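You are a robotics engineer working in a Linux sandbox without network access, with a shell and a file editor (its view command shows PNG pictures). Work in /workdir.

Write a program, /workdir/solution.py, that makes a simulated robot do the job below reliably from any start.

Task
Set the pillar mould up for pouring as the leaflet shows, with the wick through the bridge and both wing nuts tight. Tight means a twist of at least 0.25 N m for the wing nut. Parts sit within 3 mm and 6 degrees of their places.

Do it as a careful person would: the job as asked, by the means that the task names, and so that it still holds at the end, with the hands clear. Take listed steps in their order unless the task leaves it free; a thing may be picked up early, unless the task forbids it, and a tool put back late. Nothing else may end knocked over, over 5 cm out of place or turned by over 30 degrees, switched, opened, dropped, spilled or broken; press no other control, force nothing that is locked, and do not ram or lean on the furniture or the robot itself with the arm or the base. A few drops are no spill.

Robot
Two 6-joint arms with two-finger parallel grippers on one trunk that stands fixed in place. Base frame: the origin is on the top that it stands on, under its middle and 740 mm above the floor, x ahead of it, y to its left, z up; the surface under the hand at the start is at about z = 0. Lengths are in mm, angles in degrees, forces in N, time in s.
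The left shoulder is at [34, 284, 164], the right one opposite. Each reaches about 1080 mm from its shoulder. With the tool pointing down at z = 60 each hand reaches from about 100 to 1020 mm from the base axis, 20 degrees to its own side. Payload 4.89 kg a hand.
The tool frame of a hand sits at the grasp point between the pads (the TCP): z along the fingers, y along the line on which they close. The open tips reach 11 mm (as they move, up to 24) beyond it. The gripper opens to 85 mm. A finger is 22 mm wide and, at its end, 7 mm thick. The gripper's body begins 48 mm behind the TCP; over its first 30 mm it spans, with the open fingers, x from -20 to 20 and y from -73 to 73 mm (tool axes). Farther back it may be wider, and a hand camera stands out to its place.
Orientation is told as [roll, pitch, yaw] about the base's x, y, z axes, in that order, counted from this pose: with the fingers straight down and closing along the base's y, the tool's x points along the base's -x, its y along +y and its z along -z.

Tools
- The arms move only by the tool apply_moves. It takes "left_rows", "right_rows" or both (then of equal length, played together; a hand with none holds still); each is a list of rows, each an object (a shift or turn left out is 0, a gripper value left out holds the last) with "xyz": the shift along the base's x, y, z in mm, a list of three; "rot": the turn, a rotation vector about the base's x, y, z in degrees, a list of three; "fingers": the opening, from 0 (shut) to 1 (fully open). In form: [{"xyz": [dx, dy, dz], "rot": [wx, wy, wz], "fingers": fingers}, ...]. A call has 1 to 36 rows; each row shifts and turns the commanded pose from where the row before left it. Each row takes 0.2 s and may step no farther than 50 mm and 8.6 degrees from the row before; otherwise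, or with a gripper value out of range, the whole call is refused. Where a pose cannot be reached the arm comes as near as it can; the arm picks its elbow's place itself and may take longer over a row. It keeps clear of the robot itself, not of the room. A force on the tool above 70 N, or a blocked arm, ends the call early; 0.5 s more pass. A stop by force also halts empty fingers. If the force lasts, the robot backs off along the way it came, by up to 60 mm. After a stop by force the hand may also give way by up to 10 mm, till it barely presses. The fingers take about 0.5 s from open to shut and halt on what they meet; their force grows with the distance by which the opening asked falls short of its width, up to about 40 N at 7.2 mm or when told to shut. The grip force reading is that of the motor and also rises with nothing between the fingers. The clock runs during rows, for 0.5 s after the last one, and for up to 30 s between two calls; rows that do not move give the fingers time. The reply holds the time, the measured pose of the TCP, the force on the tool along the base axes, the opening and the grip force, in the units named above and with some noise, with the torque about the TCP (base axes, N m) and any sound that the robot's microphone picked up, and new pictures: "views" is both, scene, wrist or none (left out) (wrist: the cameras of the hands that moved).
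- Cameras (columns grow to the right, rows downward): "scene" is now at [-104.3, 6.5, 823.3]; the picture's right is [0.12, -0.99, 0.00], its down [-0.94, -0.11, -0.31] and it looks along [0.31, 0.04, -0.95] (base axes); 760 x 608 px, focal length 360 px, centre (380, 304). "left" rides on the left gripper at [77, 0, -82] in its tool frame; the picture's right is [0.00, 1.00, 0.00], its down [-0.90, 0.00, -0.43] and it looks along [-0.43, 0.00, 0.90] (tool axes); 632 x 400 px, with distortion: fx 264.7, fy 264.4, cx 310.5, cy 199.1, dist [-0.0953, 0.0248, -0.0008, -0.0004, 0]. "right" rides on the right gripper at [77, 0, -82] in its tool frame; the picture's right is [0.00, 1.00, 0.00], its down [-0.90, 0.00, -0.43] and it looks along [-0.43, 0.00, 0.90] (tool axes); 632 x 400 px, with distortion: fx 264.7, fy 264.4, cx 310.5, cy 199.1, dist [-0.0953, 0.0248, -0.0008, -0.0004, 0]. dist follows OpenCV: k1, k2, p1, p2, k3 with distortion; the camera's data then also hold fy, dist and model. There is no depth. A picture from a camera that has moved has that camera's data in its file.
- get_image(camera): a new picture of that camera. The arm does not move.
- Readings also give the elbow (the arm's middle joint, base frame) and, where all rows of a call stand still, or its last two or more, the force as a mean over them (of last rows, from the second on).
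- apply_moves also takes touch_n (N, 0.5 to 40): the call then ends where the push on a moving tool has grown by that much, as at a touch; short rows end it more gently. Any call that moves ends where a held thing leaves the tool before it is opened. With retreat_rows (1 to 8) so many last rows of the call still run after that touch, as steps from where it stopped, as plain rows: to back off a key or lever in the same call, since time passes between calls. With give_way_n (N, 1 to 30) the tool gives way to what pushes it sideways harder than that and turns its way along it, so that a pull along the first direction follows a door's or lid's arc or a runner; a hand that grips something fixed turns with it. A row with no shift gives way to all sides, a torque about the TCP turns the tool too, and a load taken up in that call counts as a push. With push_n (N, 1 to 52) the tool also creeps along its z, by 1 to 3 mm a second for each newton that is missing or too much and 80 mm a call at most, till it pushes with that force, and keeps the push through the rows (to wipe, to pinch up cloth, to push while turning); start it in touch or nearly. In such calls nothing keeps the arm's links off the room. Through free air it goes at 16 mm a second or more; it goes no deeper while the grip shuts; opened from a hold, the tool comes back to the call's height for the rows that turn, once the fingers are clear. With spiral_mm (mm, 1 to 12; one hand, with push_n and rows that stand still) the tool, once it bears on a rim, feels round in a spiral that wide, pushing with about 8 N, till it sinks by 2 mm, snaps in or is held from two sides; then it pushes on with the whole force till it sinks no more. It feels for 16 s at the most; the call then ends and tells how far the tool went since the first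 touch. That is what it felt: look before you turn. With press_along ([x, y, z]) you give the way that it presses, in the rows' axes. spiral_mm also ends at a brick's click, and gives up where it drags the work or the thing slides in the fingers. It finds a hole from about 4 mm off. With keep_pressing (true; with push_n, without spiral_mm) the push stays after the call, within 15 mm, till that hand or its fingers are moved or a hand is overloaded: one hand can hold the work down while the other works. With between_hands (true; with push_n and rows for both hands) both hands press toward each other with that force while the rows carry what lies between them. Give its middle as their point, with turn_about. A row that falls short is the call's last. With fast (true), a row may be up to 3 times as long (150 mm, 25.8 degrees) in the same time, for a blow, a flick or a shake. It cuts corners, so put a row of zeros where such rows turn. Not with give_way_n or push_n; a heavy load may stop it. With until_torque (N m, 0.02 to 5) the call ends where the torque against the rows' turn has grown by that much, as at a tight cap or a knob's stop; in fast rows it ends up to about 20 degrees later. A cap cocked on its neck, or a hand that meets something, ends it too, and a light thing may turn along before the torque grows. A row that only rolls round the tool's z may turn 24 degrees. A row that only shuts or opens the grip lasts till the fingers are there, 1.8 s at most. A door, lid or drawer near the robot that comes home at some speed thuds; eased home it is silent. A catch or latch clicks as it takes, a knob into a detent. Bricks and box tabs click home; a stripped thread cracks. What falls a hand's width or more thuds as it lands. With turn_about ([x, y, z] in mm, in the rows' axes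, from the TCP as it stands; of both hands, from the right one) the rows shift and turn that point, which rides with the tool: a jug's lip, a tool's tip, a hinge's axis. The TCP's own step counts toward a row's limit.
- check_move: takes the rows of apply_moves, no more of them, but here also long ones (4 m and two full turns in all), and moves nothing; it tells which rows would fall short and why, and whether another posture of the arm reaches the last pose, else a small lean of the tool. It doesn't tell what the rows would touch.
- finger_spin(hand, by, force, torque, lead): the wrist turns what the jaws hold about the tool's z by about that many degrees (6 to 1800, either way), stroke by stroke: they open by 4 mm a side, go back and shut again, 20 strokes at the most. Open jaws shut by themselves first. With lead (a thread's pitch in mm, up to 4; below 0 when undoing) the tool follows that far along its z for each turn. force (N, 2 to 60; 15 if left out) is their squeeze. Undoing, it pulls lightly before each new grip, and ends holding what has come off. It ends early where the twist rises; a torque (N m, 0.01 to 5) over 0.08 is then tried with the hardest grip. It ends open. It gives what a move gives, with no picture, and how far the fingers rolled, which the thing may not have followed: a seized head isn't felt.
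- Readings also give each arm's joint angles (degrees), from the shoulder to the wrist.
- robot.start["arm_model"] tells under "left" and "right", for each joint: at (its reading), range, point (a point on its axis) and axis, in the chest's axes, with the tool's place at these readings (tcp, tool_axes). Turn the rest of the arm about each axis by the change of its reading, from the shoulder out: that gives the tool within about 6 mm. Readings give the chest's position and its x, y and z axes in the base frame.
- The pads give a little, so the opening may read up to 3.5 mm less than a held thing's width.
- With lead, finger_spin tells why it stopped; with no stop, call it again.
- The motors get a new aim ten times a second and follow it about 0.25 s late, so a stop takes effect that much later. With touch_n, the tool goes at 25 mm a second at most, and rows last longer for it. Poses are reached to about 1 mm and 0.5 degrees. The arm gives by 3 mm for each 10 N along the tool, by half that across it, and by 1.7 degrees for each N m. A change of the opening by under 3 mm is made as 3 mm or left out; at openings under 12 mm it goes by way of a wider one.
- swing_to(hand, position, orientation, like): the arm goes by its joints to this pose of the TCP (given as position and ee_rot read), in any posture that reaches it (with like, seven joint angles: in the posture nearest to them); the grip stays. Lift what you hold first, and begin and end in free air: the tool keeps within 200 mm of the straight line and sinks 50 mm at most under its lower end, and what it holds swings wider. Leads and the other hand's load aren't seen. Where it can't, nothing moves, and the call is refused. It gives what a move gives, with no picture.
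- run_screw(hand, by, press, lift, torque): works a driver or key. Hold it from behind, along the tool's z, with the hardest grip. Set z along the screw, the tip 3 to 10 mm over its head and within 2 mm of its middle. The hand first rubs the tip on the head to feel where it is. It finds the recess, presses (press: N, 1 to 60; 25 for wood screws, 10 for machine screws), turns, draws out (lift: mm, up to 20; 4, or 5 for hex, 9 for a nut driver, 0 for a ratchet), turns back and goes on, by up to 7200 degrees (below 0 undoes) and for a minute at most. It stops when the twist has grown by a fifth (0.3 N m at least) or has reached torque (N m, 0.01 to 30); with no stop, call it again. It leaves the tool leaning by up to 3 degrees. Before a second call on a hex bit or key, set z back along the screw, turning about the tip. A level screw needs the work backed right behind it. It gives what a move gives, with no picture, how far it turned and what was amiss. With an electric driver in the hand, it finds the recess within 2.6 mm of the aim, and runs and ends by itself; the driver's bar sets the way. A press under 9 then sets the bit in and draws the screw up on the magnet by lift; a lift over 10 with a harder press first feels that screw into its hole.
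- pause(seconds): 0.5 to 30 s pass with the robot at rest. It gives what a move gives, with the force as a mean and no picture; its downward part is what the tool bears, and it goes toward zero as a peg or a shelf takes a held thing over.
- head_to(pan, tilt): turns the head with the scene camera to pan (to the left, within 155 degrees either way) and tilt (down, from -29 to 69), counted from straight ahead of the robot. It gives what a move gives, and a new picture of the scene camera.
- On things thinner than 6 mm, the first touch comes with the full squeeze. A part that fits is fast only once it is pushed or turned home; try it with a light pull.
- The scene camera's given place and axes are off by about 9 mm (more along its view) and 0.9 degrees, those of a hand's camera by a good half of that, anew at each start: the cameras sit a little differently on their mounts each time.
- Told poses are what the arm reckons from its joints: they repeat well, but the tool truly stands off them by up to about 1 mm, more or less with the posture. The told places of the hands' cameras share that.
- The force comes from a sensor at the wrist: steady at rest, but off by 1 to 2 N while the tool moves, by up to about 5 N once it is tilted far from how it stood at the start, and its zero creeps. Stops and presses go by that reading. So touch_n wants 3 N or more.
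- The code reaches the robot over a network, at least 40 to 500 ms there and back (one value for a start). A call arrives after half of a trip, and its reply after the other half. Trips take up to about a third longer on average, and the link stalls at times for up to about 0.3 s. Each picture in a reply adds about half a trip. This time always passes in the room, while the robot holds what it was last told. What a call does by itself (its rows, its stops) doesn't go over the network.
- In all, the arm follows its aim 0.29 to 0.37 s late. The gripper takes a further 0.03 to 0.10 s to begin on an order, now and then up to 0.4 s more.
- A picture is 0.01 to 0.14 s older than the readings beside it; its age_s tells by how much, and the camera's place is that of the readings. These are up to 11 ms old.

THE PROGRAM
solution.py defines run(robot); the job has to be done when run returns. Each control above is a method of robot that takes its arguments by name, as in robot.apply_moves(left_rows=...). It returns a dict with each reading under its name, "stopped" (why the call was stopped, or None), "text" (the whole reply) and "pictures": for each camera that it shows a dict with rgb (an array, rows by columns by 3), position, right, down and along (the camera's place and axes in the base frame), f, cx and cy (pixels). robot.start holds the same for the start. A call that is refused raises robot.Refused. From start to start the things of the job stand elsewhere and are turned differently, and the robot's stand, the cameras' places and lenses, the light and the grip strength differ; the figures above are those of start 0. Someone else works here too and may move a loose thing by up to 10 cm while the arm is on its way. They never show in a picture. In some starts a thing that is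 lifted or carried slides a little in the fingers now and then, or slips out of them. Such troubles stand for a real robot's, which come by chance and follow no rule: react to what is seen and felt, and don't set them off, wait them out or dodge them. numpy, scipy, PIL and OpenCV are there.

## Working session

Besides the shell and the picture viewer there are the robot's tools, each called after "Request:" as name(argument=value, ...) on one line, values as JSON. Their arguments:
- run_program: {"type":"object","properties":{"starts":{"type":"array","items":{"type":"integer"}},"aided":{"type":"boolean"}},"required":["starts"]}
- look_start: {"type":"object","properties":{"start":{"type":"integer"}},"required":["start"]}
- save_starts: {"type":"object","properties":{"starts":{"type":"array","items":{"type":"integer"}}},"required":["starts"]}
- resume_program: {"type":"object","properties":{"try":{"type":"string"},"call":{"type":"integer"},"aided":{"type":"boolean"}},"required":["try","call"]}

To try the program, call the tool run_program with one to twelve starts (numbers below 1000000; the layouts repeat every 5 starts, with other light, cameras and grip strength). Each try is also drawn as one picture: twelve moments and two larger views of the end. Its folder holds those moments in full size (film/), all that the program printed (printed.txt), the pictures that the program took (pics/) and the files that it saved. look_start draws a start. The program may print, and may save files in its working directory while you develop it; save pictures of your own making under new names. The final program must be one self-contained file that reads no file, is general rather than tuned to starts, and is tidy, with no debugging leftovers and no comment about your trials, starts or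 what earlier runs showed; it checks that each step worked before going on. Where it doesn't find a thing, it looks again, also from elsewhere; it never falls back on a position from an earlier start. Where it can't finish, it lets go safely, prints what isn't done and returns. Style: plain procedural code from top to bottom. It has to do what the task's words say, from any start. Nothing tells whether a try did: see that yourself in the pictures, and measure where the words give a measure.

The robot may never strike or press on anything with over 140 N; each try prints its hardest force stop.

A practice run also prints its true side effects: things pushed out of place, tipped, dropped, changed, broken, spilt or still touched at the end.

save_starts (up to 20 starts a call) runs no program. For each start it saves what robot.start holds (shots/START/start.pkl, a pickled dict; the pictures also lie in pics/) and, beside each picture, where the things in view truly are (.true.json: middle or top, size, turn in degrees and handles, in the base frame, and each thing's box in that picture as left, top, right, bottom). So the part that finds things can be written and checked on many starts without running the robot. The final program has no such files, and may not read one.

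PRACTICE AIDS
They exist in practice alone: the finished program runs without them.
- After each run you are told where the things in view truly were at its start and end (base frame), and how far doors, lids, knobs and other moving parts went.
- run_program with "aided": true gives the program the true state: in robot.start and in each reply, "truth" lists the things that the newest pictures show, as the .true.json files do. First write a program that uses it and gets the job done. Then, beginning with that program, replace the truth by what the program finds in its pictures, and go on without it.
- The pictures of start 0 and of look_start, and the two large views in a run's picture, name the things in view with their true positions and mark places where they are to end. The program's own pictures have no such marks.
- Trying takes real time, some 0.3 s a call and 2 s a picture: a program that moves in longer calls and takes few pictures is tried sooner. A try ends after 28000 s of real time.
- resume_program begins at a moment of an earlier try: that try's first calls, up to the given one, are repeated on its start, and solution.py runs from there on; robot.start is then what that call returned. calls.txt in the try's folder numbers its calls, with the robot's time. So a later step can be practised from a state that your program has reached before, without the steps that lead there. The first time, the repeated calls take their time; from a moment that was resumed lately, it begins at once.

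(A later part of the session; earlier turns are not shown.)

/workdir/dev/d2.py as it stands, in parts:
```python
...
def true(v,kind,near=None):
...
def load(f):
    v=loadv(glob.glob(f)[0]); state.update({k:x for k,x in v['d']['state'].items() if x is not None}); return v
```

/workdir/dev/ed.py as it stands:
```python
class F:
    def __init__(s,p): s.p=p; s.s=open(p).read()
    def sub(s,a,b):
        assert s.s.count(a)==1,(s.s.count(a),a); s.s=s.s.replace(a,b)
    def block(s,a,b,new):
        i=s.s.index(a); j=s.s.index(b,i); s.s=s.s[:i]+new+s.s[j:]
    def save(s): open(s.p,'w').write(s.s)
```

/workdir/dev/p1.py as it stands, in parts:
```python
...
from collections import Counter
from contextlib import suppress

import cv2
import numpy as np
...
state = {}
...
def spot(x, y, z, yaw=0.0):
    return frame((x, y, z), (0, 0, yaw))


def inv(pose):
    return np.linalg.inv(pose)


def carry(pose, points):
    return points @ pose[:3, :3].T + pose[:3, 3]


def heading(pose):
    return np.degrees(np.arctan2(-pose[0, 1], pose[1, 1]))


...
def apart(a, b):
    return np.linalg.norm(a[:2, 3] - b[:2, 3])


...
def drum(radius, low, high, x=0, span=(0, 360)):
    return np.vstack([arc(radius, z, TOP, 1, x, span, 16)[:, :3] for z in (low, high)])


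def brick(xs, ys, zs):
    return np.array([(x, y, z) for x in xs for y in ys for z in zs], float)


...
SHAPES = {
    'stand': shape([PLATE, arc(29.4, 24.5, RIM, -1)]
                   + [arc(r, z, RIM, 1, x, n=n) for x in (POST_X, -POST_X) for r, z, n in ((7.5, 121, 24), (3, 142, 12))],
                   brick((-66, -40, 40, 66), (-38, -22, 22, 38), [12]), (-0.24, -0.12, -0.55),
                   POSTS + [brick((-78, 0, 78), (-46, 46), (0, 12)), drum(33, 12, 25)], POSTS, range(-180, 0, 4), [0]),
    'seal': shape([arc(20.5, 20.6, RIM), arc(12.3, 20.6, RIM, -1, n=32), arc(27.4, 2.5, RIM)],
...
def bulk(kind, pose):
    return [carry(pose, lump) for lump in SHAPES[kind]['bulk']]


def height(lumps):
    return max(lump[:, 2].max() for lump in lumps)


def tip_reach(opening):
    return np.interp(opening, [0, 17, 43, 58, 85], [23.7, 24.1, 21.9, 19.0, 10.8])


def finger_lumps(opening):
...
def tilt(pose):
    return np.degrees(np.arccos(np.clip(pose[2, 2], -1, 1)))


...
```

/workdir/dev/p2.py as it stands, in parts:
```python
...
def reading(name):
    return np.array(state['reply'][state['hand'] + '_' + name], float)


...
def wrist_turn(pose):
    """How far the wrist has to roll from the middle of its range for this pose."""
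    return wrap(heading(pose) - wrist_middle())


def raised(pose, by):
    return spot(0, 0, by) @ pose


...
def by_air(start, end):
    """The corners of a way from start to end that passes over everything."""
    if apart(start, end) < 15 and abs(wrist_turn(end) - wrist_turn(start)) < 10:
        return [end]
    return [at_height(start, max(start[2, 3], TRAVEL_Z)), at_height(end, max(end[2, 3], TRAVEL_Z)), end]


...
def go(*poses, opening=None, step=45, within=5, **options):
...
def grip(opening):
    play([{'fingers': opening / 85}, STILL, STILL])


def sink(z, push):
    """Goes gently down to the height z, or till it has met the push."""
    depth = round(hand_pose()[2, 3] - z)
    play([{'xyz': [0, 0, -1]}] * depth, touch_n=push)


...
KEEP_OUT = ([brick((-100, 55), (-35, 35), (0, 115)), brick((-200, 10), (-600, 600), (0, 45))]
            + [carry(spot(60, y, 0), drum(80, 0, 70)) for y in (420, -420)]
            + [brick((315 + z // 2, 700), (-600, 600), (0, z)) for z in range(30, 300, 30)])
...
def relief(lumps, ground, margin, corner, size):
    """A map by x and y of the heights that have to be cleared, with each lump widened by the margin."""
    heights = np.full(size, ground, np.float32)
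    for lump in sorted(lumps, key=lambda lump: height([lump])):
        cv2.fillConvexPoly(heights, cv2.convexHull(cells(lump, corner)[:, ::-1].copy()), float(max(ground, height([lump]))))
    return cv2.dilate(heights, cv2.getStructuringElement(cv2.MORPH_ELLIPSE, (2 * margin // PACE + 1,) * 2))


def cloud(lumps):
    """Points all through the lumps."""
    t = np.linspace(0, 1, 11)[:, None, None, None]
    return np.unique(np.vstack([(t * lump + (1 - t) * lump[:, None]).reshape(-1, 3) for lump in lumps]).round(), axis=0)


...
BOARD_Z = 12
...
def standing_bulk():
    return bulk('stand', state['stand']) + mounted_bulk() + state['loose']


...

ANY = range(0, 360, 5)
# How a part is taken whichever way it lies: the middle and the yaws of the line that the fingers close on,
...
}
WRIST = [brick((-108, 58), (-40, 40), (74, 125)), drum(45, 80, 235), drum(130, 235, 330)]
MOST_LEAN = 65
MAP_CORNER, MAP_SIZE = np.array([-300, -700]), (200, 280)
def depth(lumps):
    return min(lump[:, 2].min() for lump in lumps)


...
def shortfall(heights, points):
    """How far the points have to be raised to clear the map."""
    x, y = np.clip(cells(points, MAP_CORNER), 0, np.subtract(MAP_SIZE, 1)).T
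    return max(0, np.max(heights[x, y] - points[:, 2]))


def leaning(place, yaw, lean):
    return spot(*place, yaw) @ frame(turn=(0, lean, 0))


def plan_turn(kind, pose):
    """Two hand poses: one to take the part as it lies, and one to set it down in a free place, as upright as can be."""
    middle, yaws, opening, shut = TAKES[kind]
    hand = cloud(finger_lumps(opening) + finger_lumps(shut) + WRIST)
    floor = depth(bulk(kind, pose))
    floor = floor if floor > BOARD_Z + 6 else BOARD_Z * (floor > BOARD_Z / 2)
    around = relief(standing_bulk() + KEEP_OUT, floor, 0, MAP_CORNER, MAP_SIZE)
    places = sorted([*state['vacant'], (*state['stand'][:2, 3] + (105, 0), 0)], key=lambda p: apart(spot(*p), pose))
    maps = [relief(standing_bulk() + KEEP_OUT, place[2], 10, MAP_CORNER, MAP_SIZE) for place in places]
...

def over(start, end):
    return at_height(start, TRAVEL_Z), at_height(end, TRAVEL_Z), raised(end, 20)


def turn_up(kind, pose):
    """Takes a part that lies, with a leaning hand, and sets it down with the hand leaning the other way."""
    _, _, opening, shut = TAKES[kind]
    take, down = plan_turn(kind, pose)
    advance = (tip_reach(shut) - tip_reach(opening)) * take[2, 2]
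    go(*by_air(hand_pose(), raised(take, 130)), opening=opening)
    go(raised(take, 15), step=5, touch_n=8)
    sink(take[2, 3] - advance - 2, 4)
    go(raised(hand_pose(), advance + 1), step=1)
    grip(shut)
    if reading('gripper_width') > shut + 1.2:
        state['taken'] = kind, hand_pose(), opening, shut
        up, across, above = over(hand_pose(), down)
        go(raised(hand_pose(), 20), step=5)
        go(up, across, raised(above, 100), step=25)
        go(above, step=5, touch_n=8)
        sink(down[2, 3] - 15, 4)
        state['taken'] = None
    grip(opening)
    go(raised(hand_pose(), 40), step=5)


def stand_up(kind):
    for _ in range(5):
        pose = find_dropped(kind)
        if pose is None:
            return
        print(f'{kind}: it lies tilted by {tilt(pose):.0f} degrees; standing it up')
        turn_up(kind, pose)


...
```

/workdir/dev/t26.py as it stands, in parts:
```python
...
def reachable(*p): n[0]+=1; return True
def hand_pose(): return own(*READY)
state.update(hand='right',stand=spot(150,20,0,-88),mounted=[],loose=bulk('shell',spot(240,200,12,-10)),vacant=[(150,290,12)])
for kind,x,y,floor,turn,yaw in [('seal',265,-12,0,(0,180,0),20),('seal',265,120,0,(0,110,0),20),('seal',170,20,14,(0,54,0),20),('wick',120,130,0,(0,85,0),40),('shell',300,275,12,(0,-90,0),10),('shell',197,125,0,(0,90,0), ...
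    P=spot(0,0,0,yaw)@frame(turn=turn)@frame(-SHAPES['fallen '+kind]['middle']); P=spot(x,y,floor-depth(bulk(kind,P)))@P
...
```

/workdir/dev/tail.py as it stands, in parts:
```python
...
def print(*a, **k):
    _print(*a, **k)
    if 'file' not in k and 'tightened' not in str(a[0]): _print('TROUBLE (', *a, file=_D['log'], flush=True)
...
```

```bash
cd /workdir; python - <<'E'
import json,glob
seen=set()
for s in range(5):
    for f in sorted(glob.glob(f'shots/{s}/pics/*scene*.true.json')):
        d=json.load(open(f)); d=d if isinstance(d,list) else d.get('things',d)
        for t in d:
            if not any(k in t['name'] for k in ('seal','wick','mould shell','band','pouring','nut')): print(s,{k:v for k,v in t.items() if k not in('box',)})
E
ls runs/036_start19/film | head -20
```

```text
0 {'name': 'mould stand', 'centre': [188.0, 30.0, 71.0], 'size': [156.0, 92.0, 142.0], 'yaw': -85.0, 'tilt': 0, 'foot_top_z': [0.0, 142.0]}
0 {'name': 'pillar mould leaflet', 'centre': [441.0, 61.0, 133.0], 'size': [420.0, 193.0, 265.0], 'yaw': -101.0, 'tilt': 0, 'foot_top_z': [0.0, 265.0]}
1 {'name': 'mould stand', 'centre': [201.0, 7.0, 71.0], 'size': [156.0, 92.0, 142.0], 'yaw': -57.0, 'tilt': 0, 'foot_top_z': [0.0, 142.0]}
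1 {'name': 'pillar mould leaflet', 'centre': [483.0, 58.0, 133.0], 'size': [420.0, 193.0, 265.0], 'yaw': -88.0, 'tilt': 0, 'foot_top_z': [0.0, 265.0]}
2 {'name': 'mould stand', 'centre': [148.0, 25.0, 71.0], 'size': [156.0, 92.0, 142.0], 'yaw': -90.0, 'tilt': 0, 'foot_top_z': [0.0, 142.0]}
2 {'name': 'pillar mould leaflet', 'centre': [482.0, -74.0, 133.0], 'size': [420.0, 193.0, 265.0], 'yaw': -82.0, 'tilt': 0, 'foot_top_z': [0.0, 265.0]}
3 {'name': 'mould stand', 'centre': [152.0, 19.0, 71.0], 'size': [156.0, 92.0, 142.0], 'yaw': -88.0, 'tilt': 0, 'foot_top_z': [0.0, 142.0]}
3 {'name': 'pillar mould leaflet', 'centre': [476.0, 30.0, 133.0], 'size': [420.0, 193.0, 265.0], 'yaw': -101.0, 'tilt': 0, 'foot_top_z': [0.0, 265.0]}
3 {'name': 'shell board', 'centre': [207.0, 252.0, 7.0], 'size': [176.0, 200.0, 14.0], 'yaw': -100.0, 'tilt': 0, 'foot_top_z': [0.0, 14.0]}
3 {'name': 'room door lever', 'centre': [563.0, 711.0, 281.0], 'handles': [[485.0, 742.0, 282.0]], 'moves': 'turns', 'axis': [-1.0, 0.0, 0.0], 'pivot': [543.0, 672.0, 280.0], 'now': -0.0, 'shut_open': [0.0, 40.0]}
4 {'name': 'mould stand', 'centre': [143.0, 19.0, 71.0], 'size': [156.0, 92.0, 142.0], 'yaw': -90.0, 'tilt': 0, 'foot_top_z': [0.0, 142.0]}
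4 {'name': 'pillar mould leaflet', 'centre': [462.0, 125.0, 133.0], 'size': [420.0, 193.0, 265.0], 'yaw': -81.0, 'tilt': 0, 'foot_top_z': [0.0, 265.0]}
00_0s.png
01_25s.png
02_62s.png
03_89s.png
04_135s.png
05_210s.png
06_268s.png
07_376s.png
08_472s.png
09_587s.png
10_827s.png
11_898s.png
```

View /workdir/runs/036_start19/film.png

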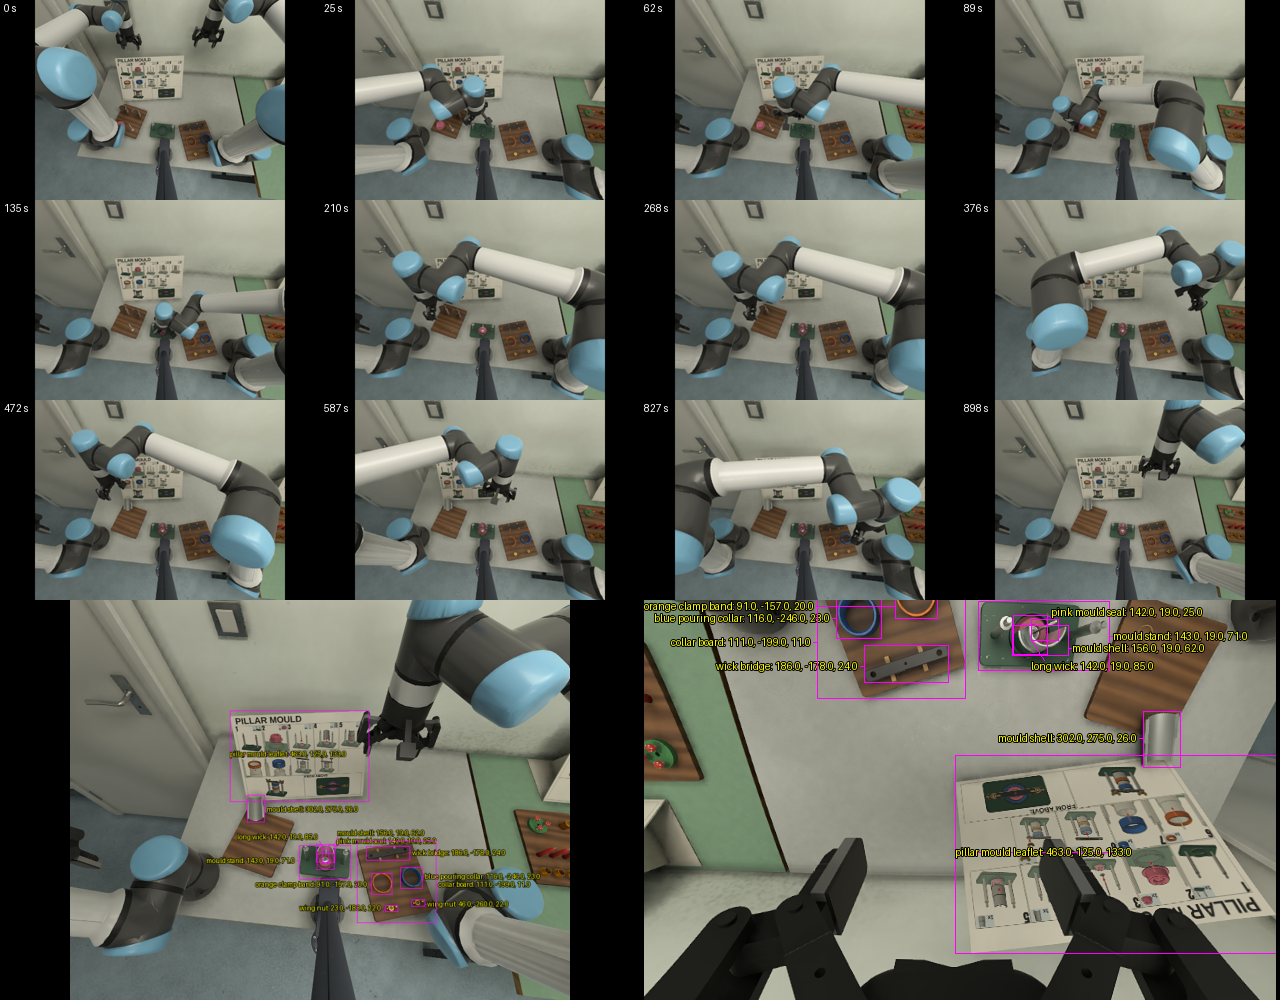

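```bash
cd /workdir/dev; cat > /tmp/e.py <<'E'
from ed import F
f=F('p2.py')
f.block("ANY = range(0, 360, 5)", "WRIST = [", '''ANY = range(0, 360, 10)
# How a part is taken whichever way it lies. middle, yaws: the lines that the fingers may close on;
# skew: how far they may close across such a line; open, shut: the openings to come in and to hold.
TAKES = {
    'seal': dict(middle=(0, 0, 8), yaws=ANY, skew=90, open=72, shut=16),
    'wick': dict(middle=(0, 0, 30), yaws=ANY, skew=45, open=34, shut=0),
    'shell': dict(middle=(13.7, 0, 45), yaws=(0, 180), skew=15, open=74, shut=42),
    'band': dict(middle=(0, 0, 8), yaws=ANY, skew=90, open=76, shut=10),
    'collar': dict(middle=(0, 0, 11), yaws=ANY, skew=90, open=76, shut=16),
    'bridge': dict(middle=(0, 0, 4), yaws=(0, 180), skew=15, open=40, shut=0),
    'nut': dict(middle=(0, 0, 12), yaws=(90, -90), skew=90, open=54, shut=0),
}
''')
f.block("def plan_turn(", "def over(", '''def ways_to_take(kind, pose, tilt_left, hand):
    """The clear ways to take a part as it lies so that it can be turned till this tilt is left, the easiest first.

    Each is a hand pose, the part's pose in that hand, and the lean that the hand is to end with.
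    """
    take, floor, ways = TAKES[kind], depth(bulk(kind, pose)), []
    floor = floor if floor > BOARD_Z + 6 else BOARD_Z * (floor > BOARD_Z / 2)
    heights = relief(standing_bulk() + KEEP_OUT, floor, 0, MAP_CORNER, MAP_SIZE)
    lines = [pose @ spot(*take['middle'], yaw) for yaw in take['yaws']]
    flattest = min(abs(line[2, 1]) for line in lines)
    skews = range(-take['skew'], take['skew'] + 1, 15) if tilt_left == 180 else [0]
    for line, skew, lean in product(lines, skews, range(-MOST_LEAN, MOST_LEAN + 1, 10)):
        if abs(line[2, 1]) < flattest + 0.05:
            yaw, _, pitch = Rotation.from_matrix(line[:3, :3]).as_euler('ZXY', degrees=True)
            lean_after = lean - pitch + np.clip(pitch, -tilt_left, tilt_left)
            grasp = leaning(line[:3, 3], yaw + skew, lean) @ spot(0, 0, tip_reach(take['shut']) - 8)
            if abs(lean_after) <= MOST_LEAN and abs(wrist_turn(grasp)) < 165:
                lift = shortfall(heights, carry(grasp, hand) - (0, 0, 1))
                held = inv(raised(grasp, lift)) @ leaning(line[:3, 3], yaw, pitch) @ inv(line) @ pose
                if lift < 13.5:
                    ways.append((max(abs(lean), abs(lean_after)) + 3 * lift + abs(skew), raised(grasp, lift), held, lean_after))
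    return [way[1:] for way in sorted(ways, key=lambda way: way[0])]


def plan_turn(kind, pose):
    """Two hand poses: one to take the part as it lies, and one to set it down in a free place, as upright as can be.

    Where it can't be stood up at once, it is laid so that the next turn can do that.
    """
    hand = cloud(finger_lumps(TAKES[kind]['open']) + finger_lumps(TAKES[kind]['shut']) + WRIST)
    places = sorted([*state['vacant'], (*state['stand'][:2, 3] + (105, 0), 0)], key=lambda place: apart(spot(*place), pose))
    maps = [relief(standing_bulk() + KEEP_OUT, place[2], 10, MAP_CORNER, MAP_SIZE) for place in places]
    for tilt_left in (0, 10, *[30] * (height(SHAPES[kind]['bulk']) < 30), 90, 180):
        for grasp, held, lean in ways_to_take(kind, pose, tilt_left, hand)[:12]:
            if not reachable(*by_air(hand_pose(), grasp)):
                continue
            for (place, heights), swing in product(zip(places, maps), sorted(range(-150, 181, 30), key=abs)):
                down = leaning((0, 0, 0), heading(grasp) + swing, lean)
                middle = carry(down @ held, SHAPES['fallen ' + kind]['middle'])
                down[:3, 3] = np.subtract(place, (*middle[:2], depth(bulk(kind, down @ held))))
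                if shortfall(heights, np.vstack([carry(down, hand), *bulk(kind, down @ held)])) > 7:
                    continue
                onward = [down]
                if tilt(down @ held) > 45:
                    onward = [way[0] for way in ways_to_take(kind, down @ held, 90 * (tilt(down @ held) > 105), hand)[:1]]
                if (onward and abs(wrist_turn(down)) < 165
                        and reachable(*by_air(hand_pose(), grasp), *over(grasp, down), *over(down, onward[0]))):
                    return grasp, down
    raise RuntimeError('there is no clear way to stand it up')


''')
f.sub("    _, _, opening, shut = TAKES[kind]\n    take, down","    opening, shut = TAKES[kind]['open'], TAKES[kind]['shut']\n    take, down")
f.save()
f=F('p1.py'); f.sub("from contextlib import suppress\n","from contextlib import suppress\nfrom itertools import product\n"); f.save()
E
PYTHONPATH=. python /tmp/e.py; python t26.py
```

```text
Traceback (most recent call last):
  File "/workdir/dev/t26.py", line 12, in <module>
    a,b=plan_turn(kind,P); Q=b@inv(a)@P
        ~~~~~~~~~^^^^^^^^
  File "<string>", line 884, in plan_turn
TypeError: can't multiply sequence by non-int of type 'numpy.bool'
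```

```bash
cd /workdir/dev; cat > /tmp/e.py <<'E'
from ed import F
f=F('p2.py')
f.block("# skew: how far", "WRIST = [", '''# skew: how far they may close across such a line; rights: the tilt from which the part falls back onto its foot.
TAKES = {
    'seal': dict(middle=(0, 0, 8), yaws=ANY, skew=90, width=52, open=72, rights=30),
    'wick': dict(middle=(0, 0, 30), yaws=ANY, skew=45, width=3, open=34, rights=10),
    'shell': dict(middle=(13.7, 0, 45), yaws=(0, 180), skew=15, width=53, open=74, rights=5),
    'band': dict(middle=(0, 0, 8), yaws=ANY, skew=90, width=57, open=76, rights=30),
    'collar': dict(middle=(0, 0, 11), yaws=ANY, skew=90, width=57, open=76, rights=30),
    'bridge': dict(middle=(0, 0, 4), yaws=(0, 180), skew=15, width=18, open=40, rights=30),
    'nut': dict(middle=(0, 0, 13), yaws=(90, -90), skew=90, width=36, open=54, rights=20),
}
''')
f.sub("tip_reach(take['shut'])","tip_reach(take['width'])")
f.sub("finger_lumps(TAKES[kind]['open']) + finger_lumps(TAKES[kind]['shut']) + WRIST)","finger_lumps(take['open']) + finger_lumps(take['width']) + WRIST)")
f.sub("    hand = cloud(finger_lumps(take","    take = TAKES[kind]\n    hand = cloud(finger_lumps(take")
f.sub("(0, 10, *[30] * (height(SHAPES[kind]['bulk']) < 30), 90, 180)","(0, take['rights'], 90, 180)")
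f.block("                onward = [down]","                if (onward",'''                onward, tilt_after = [down], tilt(down @ held)
                if tilt_after > take['rights'] + 5:
                    ways = ways_to_take(kind, down @ held, 90 if tilt_after > 125 else take['rights'], hand)
                    onward = [way[0] for way in ways]
''')
f.block("    opening, shut = TAKES","def stand_up(",'''    opening = TAKES[kind]['open']
    grasp, down = plan_turn(kind, pose)
    advance = (tip_reach(TAKES[kind]['width']) - tip_reach(opening)) * grasp[2, 2]
    go(*by_air(hand_pose(), raised(grasp, 130)), opening=opening)
    go(raised(grasp, 15), step=5, touch_n=8)
    sink(grasp[2, 3] - advance - 2, 4)
    go(raised(hand_pose(), advance + 1), step=1)
    grip(0)
    if reading('gripper_width') > 1.2:
        state['taken'] = kind, hand_pose(), opening, 0
        up, across, above = over(hand_pose(), down)
        go(raised(hand_pose(), 20), step=5)
        go(up, across, raised(above, 100), step=25)
        go(above, step=5, touch_n=8)
        sink(down[2, 3] - 15, 4)
        state['taken'] = None
    grip(opening)
    go(raised(hand_pose(), 40), step=5)


''')
f.save()
E
PYTHONPATH=. python /tmp/e.py; python t26.py
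```

```text
seal (0, 180, 0) 0.9s 8 ([265.0, -21.0, 29.0], -90, 45) ([255.0, 2.0, 36.0], 90, -45) -> [255.    9.5  27. ] tilt 90
seal (0, 110, 0) 0.8s 2 ([262.0, 118.0, 36.0], 50, -5) ([253.0, 17.0, 36.0], 80, -5) -> [248.7  12.4  27. ] tilt 110
seal (0, 54, 0) there is no clear way to stand it up 0.9s
wick (0, 85, 0) 0.6s 2 ([103.0, 119.0, 33.0], 70, 15) ([246.0, 2.0, 33.0], 100, 15) -> [236.8 -30.1   9.8] tilt 85
shell (0, -90, 0) 0.2s 2 ([299.0, 275.0, 38.0], 10, -5) ([149.0, 290.0, 38.0], -20, -5) -> [192.3 274.6  12. ] tilt 90
shell (0, 90, 0) 0.4s 2 ([198.0, 125.0, 33.0], -5, 5) ([255.0, 19.0, 33.0], -95, 5) -> [247.2  64.3  27.2] tilt 90
collar (0, 90, 0) 0.2s 4 ([259.0, 107.0, 40.0], 50, -5) ([255.0, 19.0, 40.0], 80, -5) -> [253.1   9.2  28.4] tilt 90
nut (90, 0, 0) 0.3s 4 ([224.0, 82.0, 24.0], -161, -5) ([256.0, 24.0, 24.0], -101, -5) -> [253.    9.7   7.8] tilt 90
nut (90, 19, 0) 0.1s 2 ([225.0, 84.0, 29.0], -149, -15) ([134.0, 280.0, 37.0], -149, 57) -> [146.9 288.2  14.7] tilt 20
band (0, 0, 0) there is no clear way to stand it up 11.1s
bridge (0, 8, 0) 0.1s 2 ([261.0, 100.0, 37.0], 0, 5) ([254.0, 22.0, 27.0], -60, -3) -> [255.  20.  -0.] tilt 0
```

```bash
cd /workdir/dev; cat > /tmp/e.py <<'E'
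from ed import F
f=F('p2.py')
f.sub("WRIST = [brick((-108, 58), (-40, 40), (74, 125)), drum(45, 80, 235), drum(130, 235, 330)]","WRIST = [brick((-108, 54), (-28, 28), (77, 122)), drum(38, 80, 150), drum(48, 150, 235), drum(130, 235, 330)]")
f.save()
f=F('t26.py'); f.sub("('band',160,50,12,(0,0,0),0)","('band',215,50,0,(0,15,0),0),('seal',160,25,14,(0,30,0),70),('seal',150,30,14,(0,54,0),-20),('nut',180,50,12,(0,0,0),0),('wick',150,20,35,(0,0,0),0),('wick',190,30,0,(0,70,0),160)"); f.save()
E
PYTHONPATH=. python /tmp/e.py; python t26.py; cat p1.py p2.py tail.py x4.py > ../solution.py; python -m py_compile ../solution.py
```

```text
seal (0, 180, 0) 0.7s 2 ([258.0, -18.0, 23.0], -140, 45) ([146.0, 278.0, 48.0], 70, -45) -> [146.4 280.1  39. ] tilt 90
seal (0, 110, 0) 0.7s 2 ([262.0, 118.0, 36.0], 50, -5) ([253.0, 17.0, 36.0], 80, -5) -> [248.7  12.4  27. ] tilt 110
seal (0, 54, 0) 0.6s 2 ([169.0, 20.0, 61.0], 65, 5) ([254.0, 20.0, 47.0], 65, 5) -> [247.   17.1  21.7] tilt 54
wick (0, 85, 0) 0.3s 2 ([102.0, 116.0, 28.0], -95, -5) ([246.0, -1.0, 28.0], -65, -5) -> [236.8 -30.1   9.8] tilt 85
shell (0, -90, 0) 0.1s 2 ([299.0, 275.0, 38.0], 10, -5) ([149.0, 290.0, 38.0], -20, -5) -> [192.3 274.6  12. ] tilt 90
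shell (0, 90, 0) 0.2s 2 ([198.0, 125.0, 33.0], 10, 5) ([255.0, 21.0, 33.0], 70, 5) -> [239.6 -22.3  27.2] tilt 90
collar (0, 90, 0) 0.2s 4 ([259.0, 107.0, 40.0], 50, -5) ([255.0, 19.0, 40.0], 80, -5) -> [253.1   9.2  28.4] tilt 90
nut (90, 0, 0) 0.2s 5 ([224.0, 82.0, 24.0], -161, -5) ([256.0, 24.0, 24.0], -101, -5) -> [253.    9.7   7.8] tilt 90
nut (90, 19, 0) 0.1s 2 ([225.0, 84.0, 29.0], -149, -15) ([134.0, 280.0, 37.0], -149, 57) -> [146.9 288.2  14.7] tilt 20
band (0, 15, 0) 0.1s 2 ([216.0, 50.0, 26.0], 180, -5) ([253.0, 20.0, 19.0], 180, 10) -> [255.  20.  -0.] tilt 0
seal (0, 30, 0) there is no clear way to stand it up 0.5s
seal (0, 54, 0) 0.5s 2 ([150.0, 28.0, 53.0], -50, 15) ([255.0, 18.0, 39.0], -50, 15) -> [247.   22.9  21.7] tilt 54
nut (0, 0, 0) 0.5s 2 ([181.0, 49.0, 53.0], 120, -5) ([256.0, 19.0, 41.0], 120, -5) -> [255.  20.  -0.] tilt 0
wick (0, 0, 0) 0.6s 2 ([151.0, 21.0, 81.0], 50, 5) ([256.0, 21.0, 46.0], 50, 5) -> [255.  20.   0.] tilt 0
wick (0, 70, 0) 0.2s 4 ([212.0, 22.0, 36.0], 160, -5) ([259.0, -3.0, 36.0], 100, -5) -> [263.7 -29.5   9.2] tilt 70
bridge (0, 8, 0) 0.1s 2 ([261.0, 100.0, 37.0], 0, 5) ([254.0, 22.0, 27.0], -60, -3) -> [255.  20.  -0.] tilt 0
```

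Request:
run_program(starts=[15,21,22,3], aided=true)

```text
start 15: the program ran to its end; ended at 542 s after 151 calls; force stops 0; side effects: none; picture: runs/037_start15/film.png
truly, at the start (base frame, mm): mould stand middle [188.0, 30.0, 71.0], turned -85.0 degrees; pink mould seal middle [113.0, 287.0, 23.0], turned -86.0 degrees; long wick middle [119.0, 203.0, 66.0], turned -86.0 degrees; mould shell middle [208.0, 300.0, 57.0], turned -86.0 degrees; mould shell middle [215.0, 212.0, 57.0], turned -86.0 degrees; orange clamp band middle [103.0, -167.0, 20.0], turned -83.0 degrees; blue pouring collar middle [113.0, -259.0, 23.0], turned -83.0 degrees; wick bridge middle [193.0, -203.0, 24.0], turned -83.0 degrees; wing nut middle [32.0, -182.0, 22.0], turned -83.0 degrees; wing nut middle [41.0, -261.0, 22.0], turned -83.0 degrees; pillar mould leaflet middle [441.0, 61.0, 133.0], turned -101.0 degrees
truly, at the end (base frame, mm): mould stand middle [188.0, 30.0, 71.0], turned -85.0 degrees; pink mould seal middle [60.0, 129.0, 11.0], turned -64.0 degrees; long wick middle [119.0, 203.0, 66.0], turned -86.0 degrees; mould shell middle [208.0, 300.0, 57.0], turned -86.0 degrees; mould shell middle [215.0, 212.0, 57.0], turned -86.0 degrees; orange clamp band middle [103.0, -167.0, 20.0], turned -83.0 degrees; blue pouring collar middle [113.0, -259.0, 23.0], turned -83.0 degrees; wick bridge middle [193.0, -203.0, 24.0], turned -83.0 degrees; wing nut middle [32.0, -182.0, 22.0], turned -83.0 degrees; wing nut middle [41.0, -261.0, 22.0], turned -83.0 degrees; pillar mould leaflet middle [441.0, 61.0, 133.0], turned -101.0 degrees; collar board middle [116.0, -212.0, 11.0], turned -83.0 degrees
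seal: injected drop
seal: it lies tilted by 175 degrees; standing it up
seal: there is no clear way to stand it up
seal: it lies tilted by 175 degrees; standing it up
seal: there is no clear way to stand it up
seal: it lies tilted by 174 degrees; standing it up
seal: there is no clear way to stand it up
seal: it lies tilted by 175 degrees; standing it up
seal: there is no clear way to stand it up
seal: it lies tilted by 175 degrees; standing it up
seal: there is no clear way to stand it up
seal: it lies tilted by 175 degrees; standing it up
seal: there is no clear way to stand it up
Stopped: the seal could not be mounted. Not done: seal, wick, shell, shell, band, collar, bridge, nut, nut

start 21: the program ran to its end; ended at 3623 s after 1217 calls; force stops 0; side effects: none; picture: runs/037_start21/film.png
truly, at the start (base frame, mm): mould stand middle [201.0, 7.0, 71.0], turned -57.0 degrees; pink mould seal middle [175.0, 294.0, 23.0], turned -110.0 degrees; long wick middle [147.0, 215.0, 66.0], turned -110.0 degrees; mould shell middle [267.0, 267.0, 57.0], turned -110.0 degrees; mould shell middle [237.0, 184.0, 57.0], turned -110.0 degrees; orange clamp band middle [105.0, -184.0, 20.0], turned -84.0 degrees; blue pouring collar middle [115.0, -276.0, 23.0], turned -84.0 degrees; wick bridge middle [195.0, -221.0, 24.0], turned -84.0 degrees; wing nut middle [34.0, -198.0, 22.0], turned -84.0 degrees; pillar mould leaflet middle [483.0, 58.0, 133.0], turned -88.0 degrees; shell board middle [211.0, 240.0, 7.0], turned -110.0 degrees
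truly, at the end (base frame, mm): mould stand middle [201.0, 7.0, 71.0], turned -57.0 degrees; pink mould seal middle [176.0, 294.0, 23.0], turned -132.0 degrees; long wick middle [147.0, 215.0, 66.0], turned -110.0 degrees; mould shell middle [268.0, 268.0, 57.0], turned -110.0 degrees; mould shell middle [237.0, 185.0, 57.0], turned -110.0 degrees; orange clamp band middle [105.0, -184.0, 20.0], turned -84.0 degrees; blue pouring collar middle [115.0, -276.0, 23.0], turned -84.0 degrees; wick bridge middle [195.0, -221.0, 24.0], turned -84.0 degrees; wing nut middle [34.0, -198.0, 22.0], turned -84.0 degrees; wing nut middle [42.0, -278.0, 22.0], turned -84.0 degrees; pillar mould leaflet middle [483.0, 58.0, 133.0], turned -88.0 degrees; shell board middle [212.0, 241.0, 7.0], turned -110.0 degrees
seal: injected drop
seal: it lies tilted by 174 degrees; standing it up
seal: there is no clear way to stand it up
seal: it lies tilted by 175 degrees; standing it up
seal: it lies tilted by 178 degrees; standing it up
seal: it lies tilted by 179 degrees; standing it up
seal: it lies tilted by 179 degrees; standing it up
seal: it lies tilted by 179 degrees; standing it up
seal: it was not found standing anywhere
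seal: it lies tilted by 178 degrees; standing it up
seal: it lies tilted by 179 degrees; standing it up
seal: it lies tilted by 179 degrees; standing it up
seal: it lies tilted by 178 degrees; standing it up
seal: it lies tilted by 179 degrees; standing it up
seal: it was not found standing anywhere
seal: it lies tilted by 179 degrees; standing it up
seal: it lies tilted by 178 degrees; standing it up
seal: it lies tilted by 178 degrees; standing it up
seal: it lies tilted by 179 degrees; standing it up
seal: it lies tilted by 178 degrees; standing it up
seal: it was not found standing anywhere
seal: it lies tilted by 180 degrees; standing it up
seal: it lies tilted by 179 degrees; standing it up
seal: it lies tilted by 179 degrees; standing it up
seal: it lies tilted by 179 degrees; standing it up
seal: it lies tilted by 178 degrees; standing it up
seal: it was not found standing anywhere
seal: it lies tilted by 179 degrees; standing it up
seal: it lies tilted by 179 degrees; standing it up
seal: it lies tilted by 179 degrees; standing it up
seal: it lies tilted by 179 degrees; standing it up
seal: it lies tilted by 179 degrees; standing it up
seal: it was not found standing anywhere
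Stopped: the seal could not be mounted. Not done: seal, wick, shell, shell, band, collar, bridge, nut, nut

start 22: the program ran to its end; ended at 2708 s after 783 calls; force stops 0; side effects: none; picture: runs/037_start22/film.png
truly, at the start (base frame, mm): mould stand middle [148.0, 25.0, 71.0], turned -90.0 degrees; pink mould seal middle [89.0, 267.0, 23.0], turned -81.0 degrees; long wick middle [102.0, 184.0, 66.0], turned -81.0 degrees; mould shell middle [183.0, 287.0, 57.0], turned -81.0 degrees; mould shell middle [196.0, 200.0, 57.0], turned -81.0 degrees; orange clamp band middle [99.0, -139.0, 20.0], turned -87.0 degrees; blue pouring collar middle [104.0, -231.0, 23.0], turned -87.0 degrees; wick bridge middle [188.0, -180.0, 24.0], turned -87.0 degrees; wing nut middle [28.0, -149.0, 22.0], turned -87.0 degrees; wing nut middle [32.0, -229.0, 22.0], turned -87.0 degrees; pillar mould leaflet middle [482.0, -74.0, 133.0], turned -82.0 degrees; room door lever middle [563.0, 711.0, 281.0], turned to -0.0 degrees (shut 0.0, open 40.0)
truly, at the end (base frame, mm): mould stand middle [148.0, 25.0, 71.0], turned -90.0 degrees; pink mould seal middle [147.0, 26.0, 25.0], turned -96.0 degrees; long wick middle [84.0, 203.0, 13.0], turned -56.0 degrees; mould shell middle [183.0, 287.0, 57.0], turned -81.0 degrees; mould shell middle [196.0, 200.0, 57.0], turned -81.0 degrees; orange clamp band middle [99.0, -139.0, 20.0], turned -87.0 degrees; blue pouring collar middle [104.0, -231.0, 23.0], turned -87.0 degrees; wick bridge middle [188.0, -180.0, 24.0], turned -87.0 degrees; wing nut middle [28.0, -149.0, 22.0], turned -87.0 degrees; wing nut middle [32.0, -229.0, 22.0], turned -87.0 degrees; pillar mould leaflet middle [482.0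, -74.0, 133.0], turned -82.0 degrees; collar board middle [110.0, -184.0, 11.0], turned -87.0 degrees
truly, parts that move: room door lever turns from 0 (shut) to 40 (open) degrees: -0 at the start, -0 to -0 on the way, -0 at the end
seal: injected drop
seal: it lies tilted by 178 degrees; standing it up
wick: injected drop
wick: it lies tilted by 96 degrees; standing it up
wick: it lies tilted by 92 degrees; standing it up
wick: it lies tilted by 90 degrees; standing it up
wick: it lies tilted by 92 degrees; standing it up
wick: there is no clear way to stand it up
wick: it lies tilted by 94 degrees; standing it up
wick: it lies tilted by 94 degrees; standing it up
wick: it lies tilted by 93 degrees; standing it up
wick: it lies tilted by 95 degrees; standing it up
wick: it lies tilted by 96 degrees; standing it up
wick: it was not found standing anywhere
wick: it lies tilted by 93 degrees; standing it up
wick: it lies tilted by 92 degrees; standing it up
wick: it lies tilted by 95 degrees; standing it up
wick: it lies tilted by 99 degrees; standing it up
wick: it lies tilted by 93 degrees; standing it up
wick: it was not found standing anywhere
wick: it lies tilted by 93 degrees; standing it up
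wick: it lies tilted by 96 degrees; standing it up
wick: it lies tilted by 92 degrees; standing it up
wick: it lies tilted by 101 degrees; standing it up
wick: it lies tilted by 92 degrees; standing it up
wick: it was not found standing anywhere
wick: it lies tilted by 95 degrees; standing it up
wick: it lies tilted by 95 degrees; standing it up
wick: it lies tilted by 96 degrees; standing it up
wick: it lies tilted by 95 degrees; standing it up
wick: it lies tilted by 94 degrees; standing it up
wick: it was not found standing anywhere
wick: it lies tilted by 93 degrees; standing it up
wick: it lies tilted by 93 degrees; standing it up
wick: there is no clear way to stand it up
Stopped: the wick could not be mounted. Not done: wick, shell, shell, band, collar, bridge, nut, nut

start 3: the program ran to its end; ended at 632 s after 160 calls; force stops 0; side effects: none; picture: runs/037_start3/film.png
truly, at the start (base frame, mm): mould stand middle [152.0, 19.0, 71.0], turned -88.0 degrees; pink mould seal middle [162.0, 298.0, 23.0], turned -100.0 degrees; long wick middle [147.0, 216.0, 66.0], turned -100.0 degrees; mould shell middle [258.0, 287.0, 57.0], turned -100.0 degrees; mould shell middle [242.0, 200.0, 57.0], turned -100.0 degrees; orange clamp band middle [169.0, -139.0, 20.0], turned -100.0 degrees; blue pouring collar middle [154.0, -230.0, 23.0], turned -100.0 degrees; wing nut middle [97.0, -133.0, 22.0], turned -100.0 degrees; wing nut middle [84.0, -212.0, 22.0], turned -100.0 degrees; pillar mould leaflet middle [476.0, 30.0, 133.0], turned -101.0 degrees; shell board middle [207.0, 252.0, 7.0], turned -100.0 degrees; room door lever middle [563.0, 711.0, 281.0], turned to -0.0 degrees (shut 0.0, open 40.0)
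truly, at the end (base frame, mm): mould stand middle [152.0, 19.0, 71.0], turned -88.0 degrees; pink mould seal middle [258.0, 21.0, 11.0], turned -142.0 degrees; long wick middle [147.0, 216.0, 66.0], turned -100.0 degrees; mould shell middle [258.0, 287.0, 57.0], turned -100.0 degrees; mould shell middle [242.0, 200.0, 57.0], turned -100.0 degrees; orange clamp band middle [169.0, -139.0, 20.0], turned -100.0 degrees; blue pouring collar middle [154.0, -230.0, 23.0], turned -100.0 degrees; wick bridge middle [246.0, -199.0, 24.0], turned -100.0 degrees; wing nut middle [97.0, -133.0, 22.0], turned -100.0 degrees; wing nut middle [84.0, -212.0, 22.0], turned -100.0 degrees; pillar mould leaflet middle [476.0, 30.0, 133.0], turned -101.0 degrees; collar board middle [170.0, -186.0, 11.0], turned -100.0 degrees
truly, parts that move: room door lever turns from 0 (shut) to 40 (open) degrees: -0 at the start, -0 to -0 on the way, -0 at the end
seal: it is not where it was seen
seal: it lies tilted by 179 degrees; standing it up
seal: it lies tilted by 174 degrees; standing it up
seal: there is no clear way to stand it up
seal: it lies tilted by 175 degrees; standing it up
seal: there is no clear way to stand it up
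seal: it lies tilted by 173 degrees; standing it up
seal: there is no clear way to stand it up
seal: it lies tilted by 175 degrees; standing it up
seal: there is no clear way to stand it up
seal: it lies tilted by 174 degrees; standing it up
seal: there is no clear way to stand it up
seal: it lies tilted by 173 degrees; standing it up
seal: there is no clear way to stand it up
Stopped: the seal could not be mounted. Not done: seal, wick, shell, shell, band, collar, bridge, nut, nut
```

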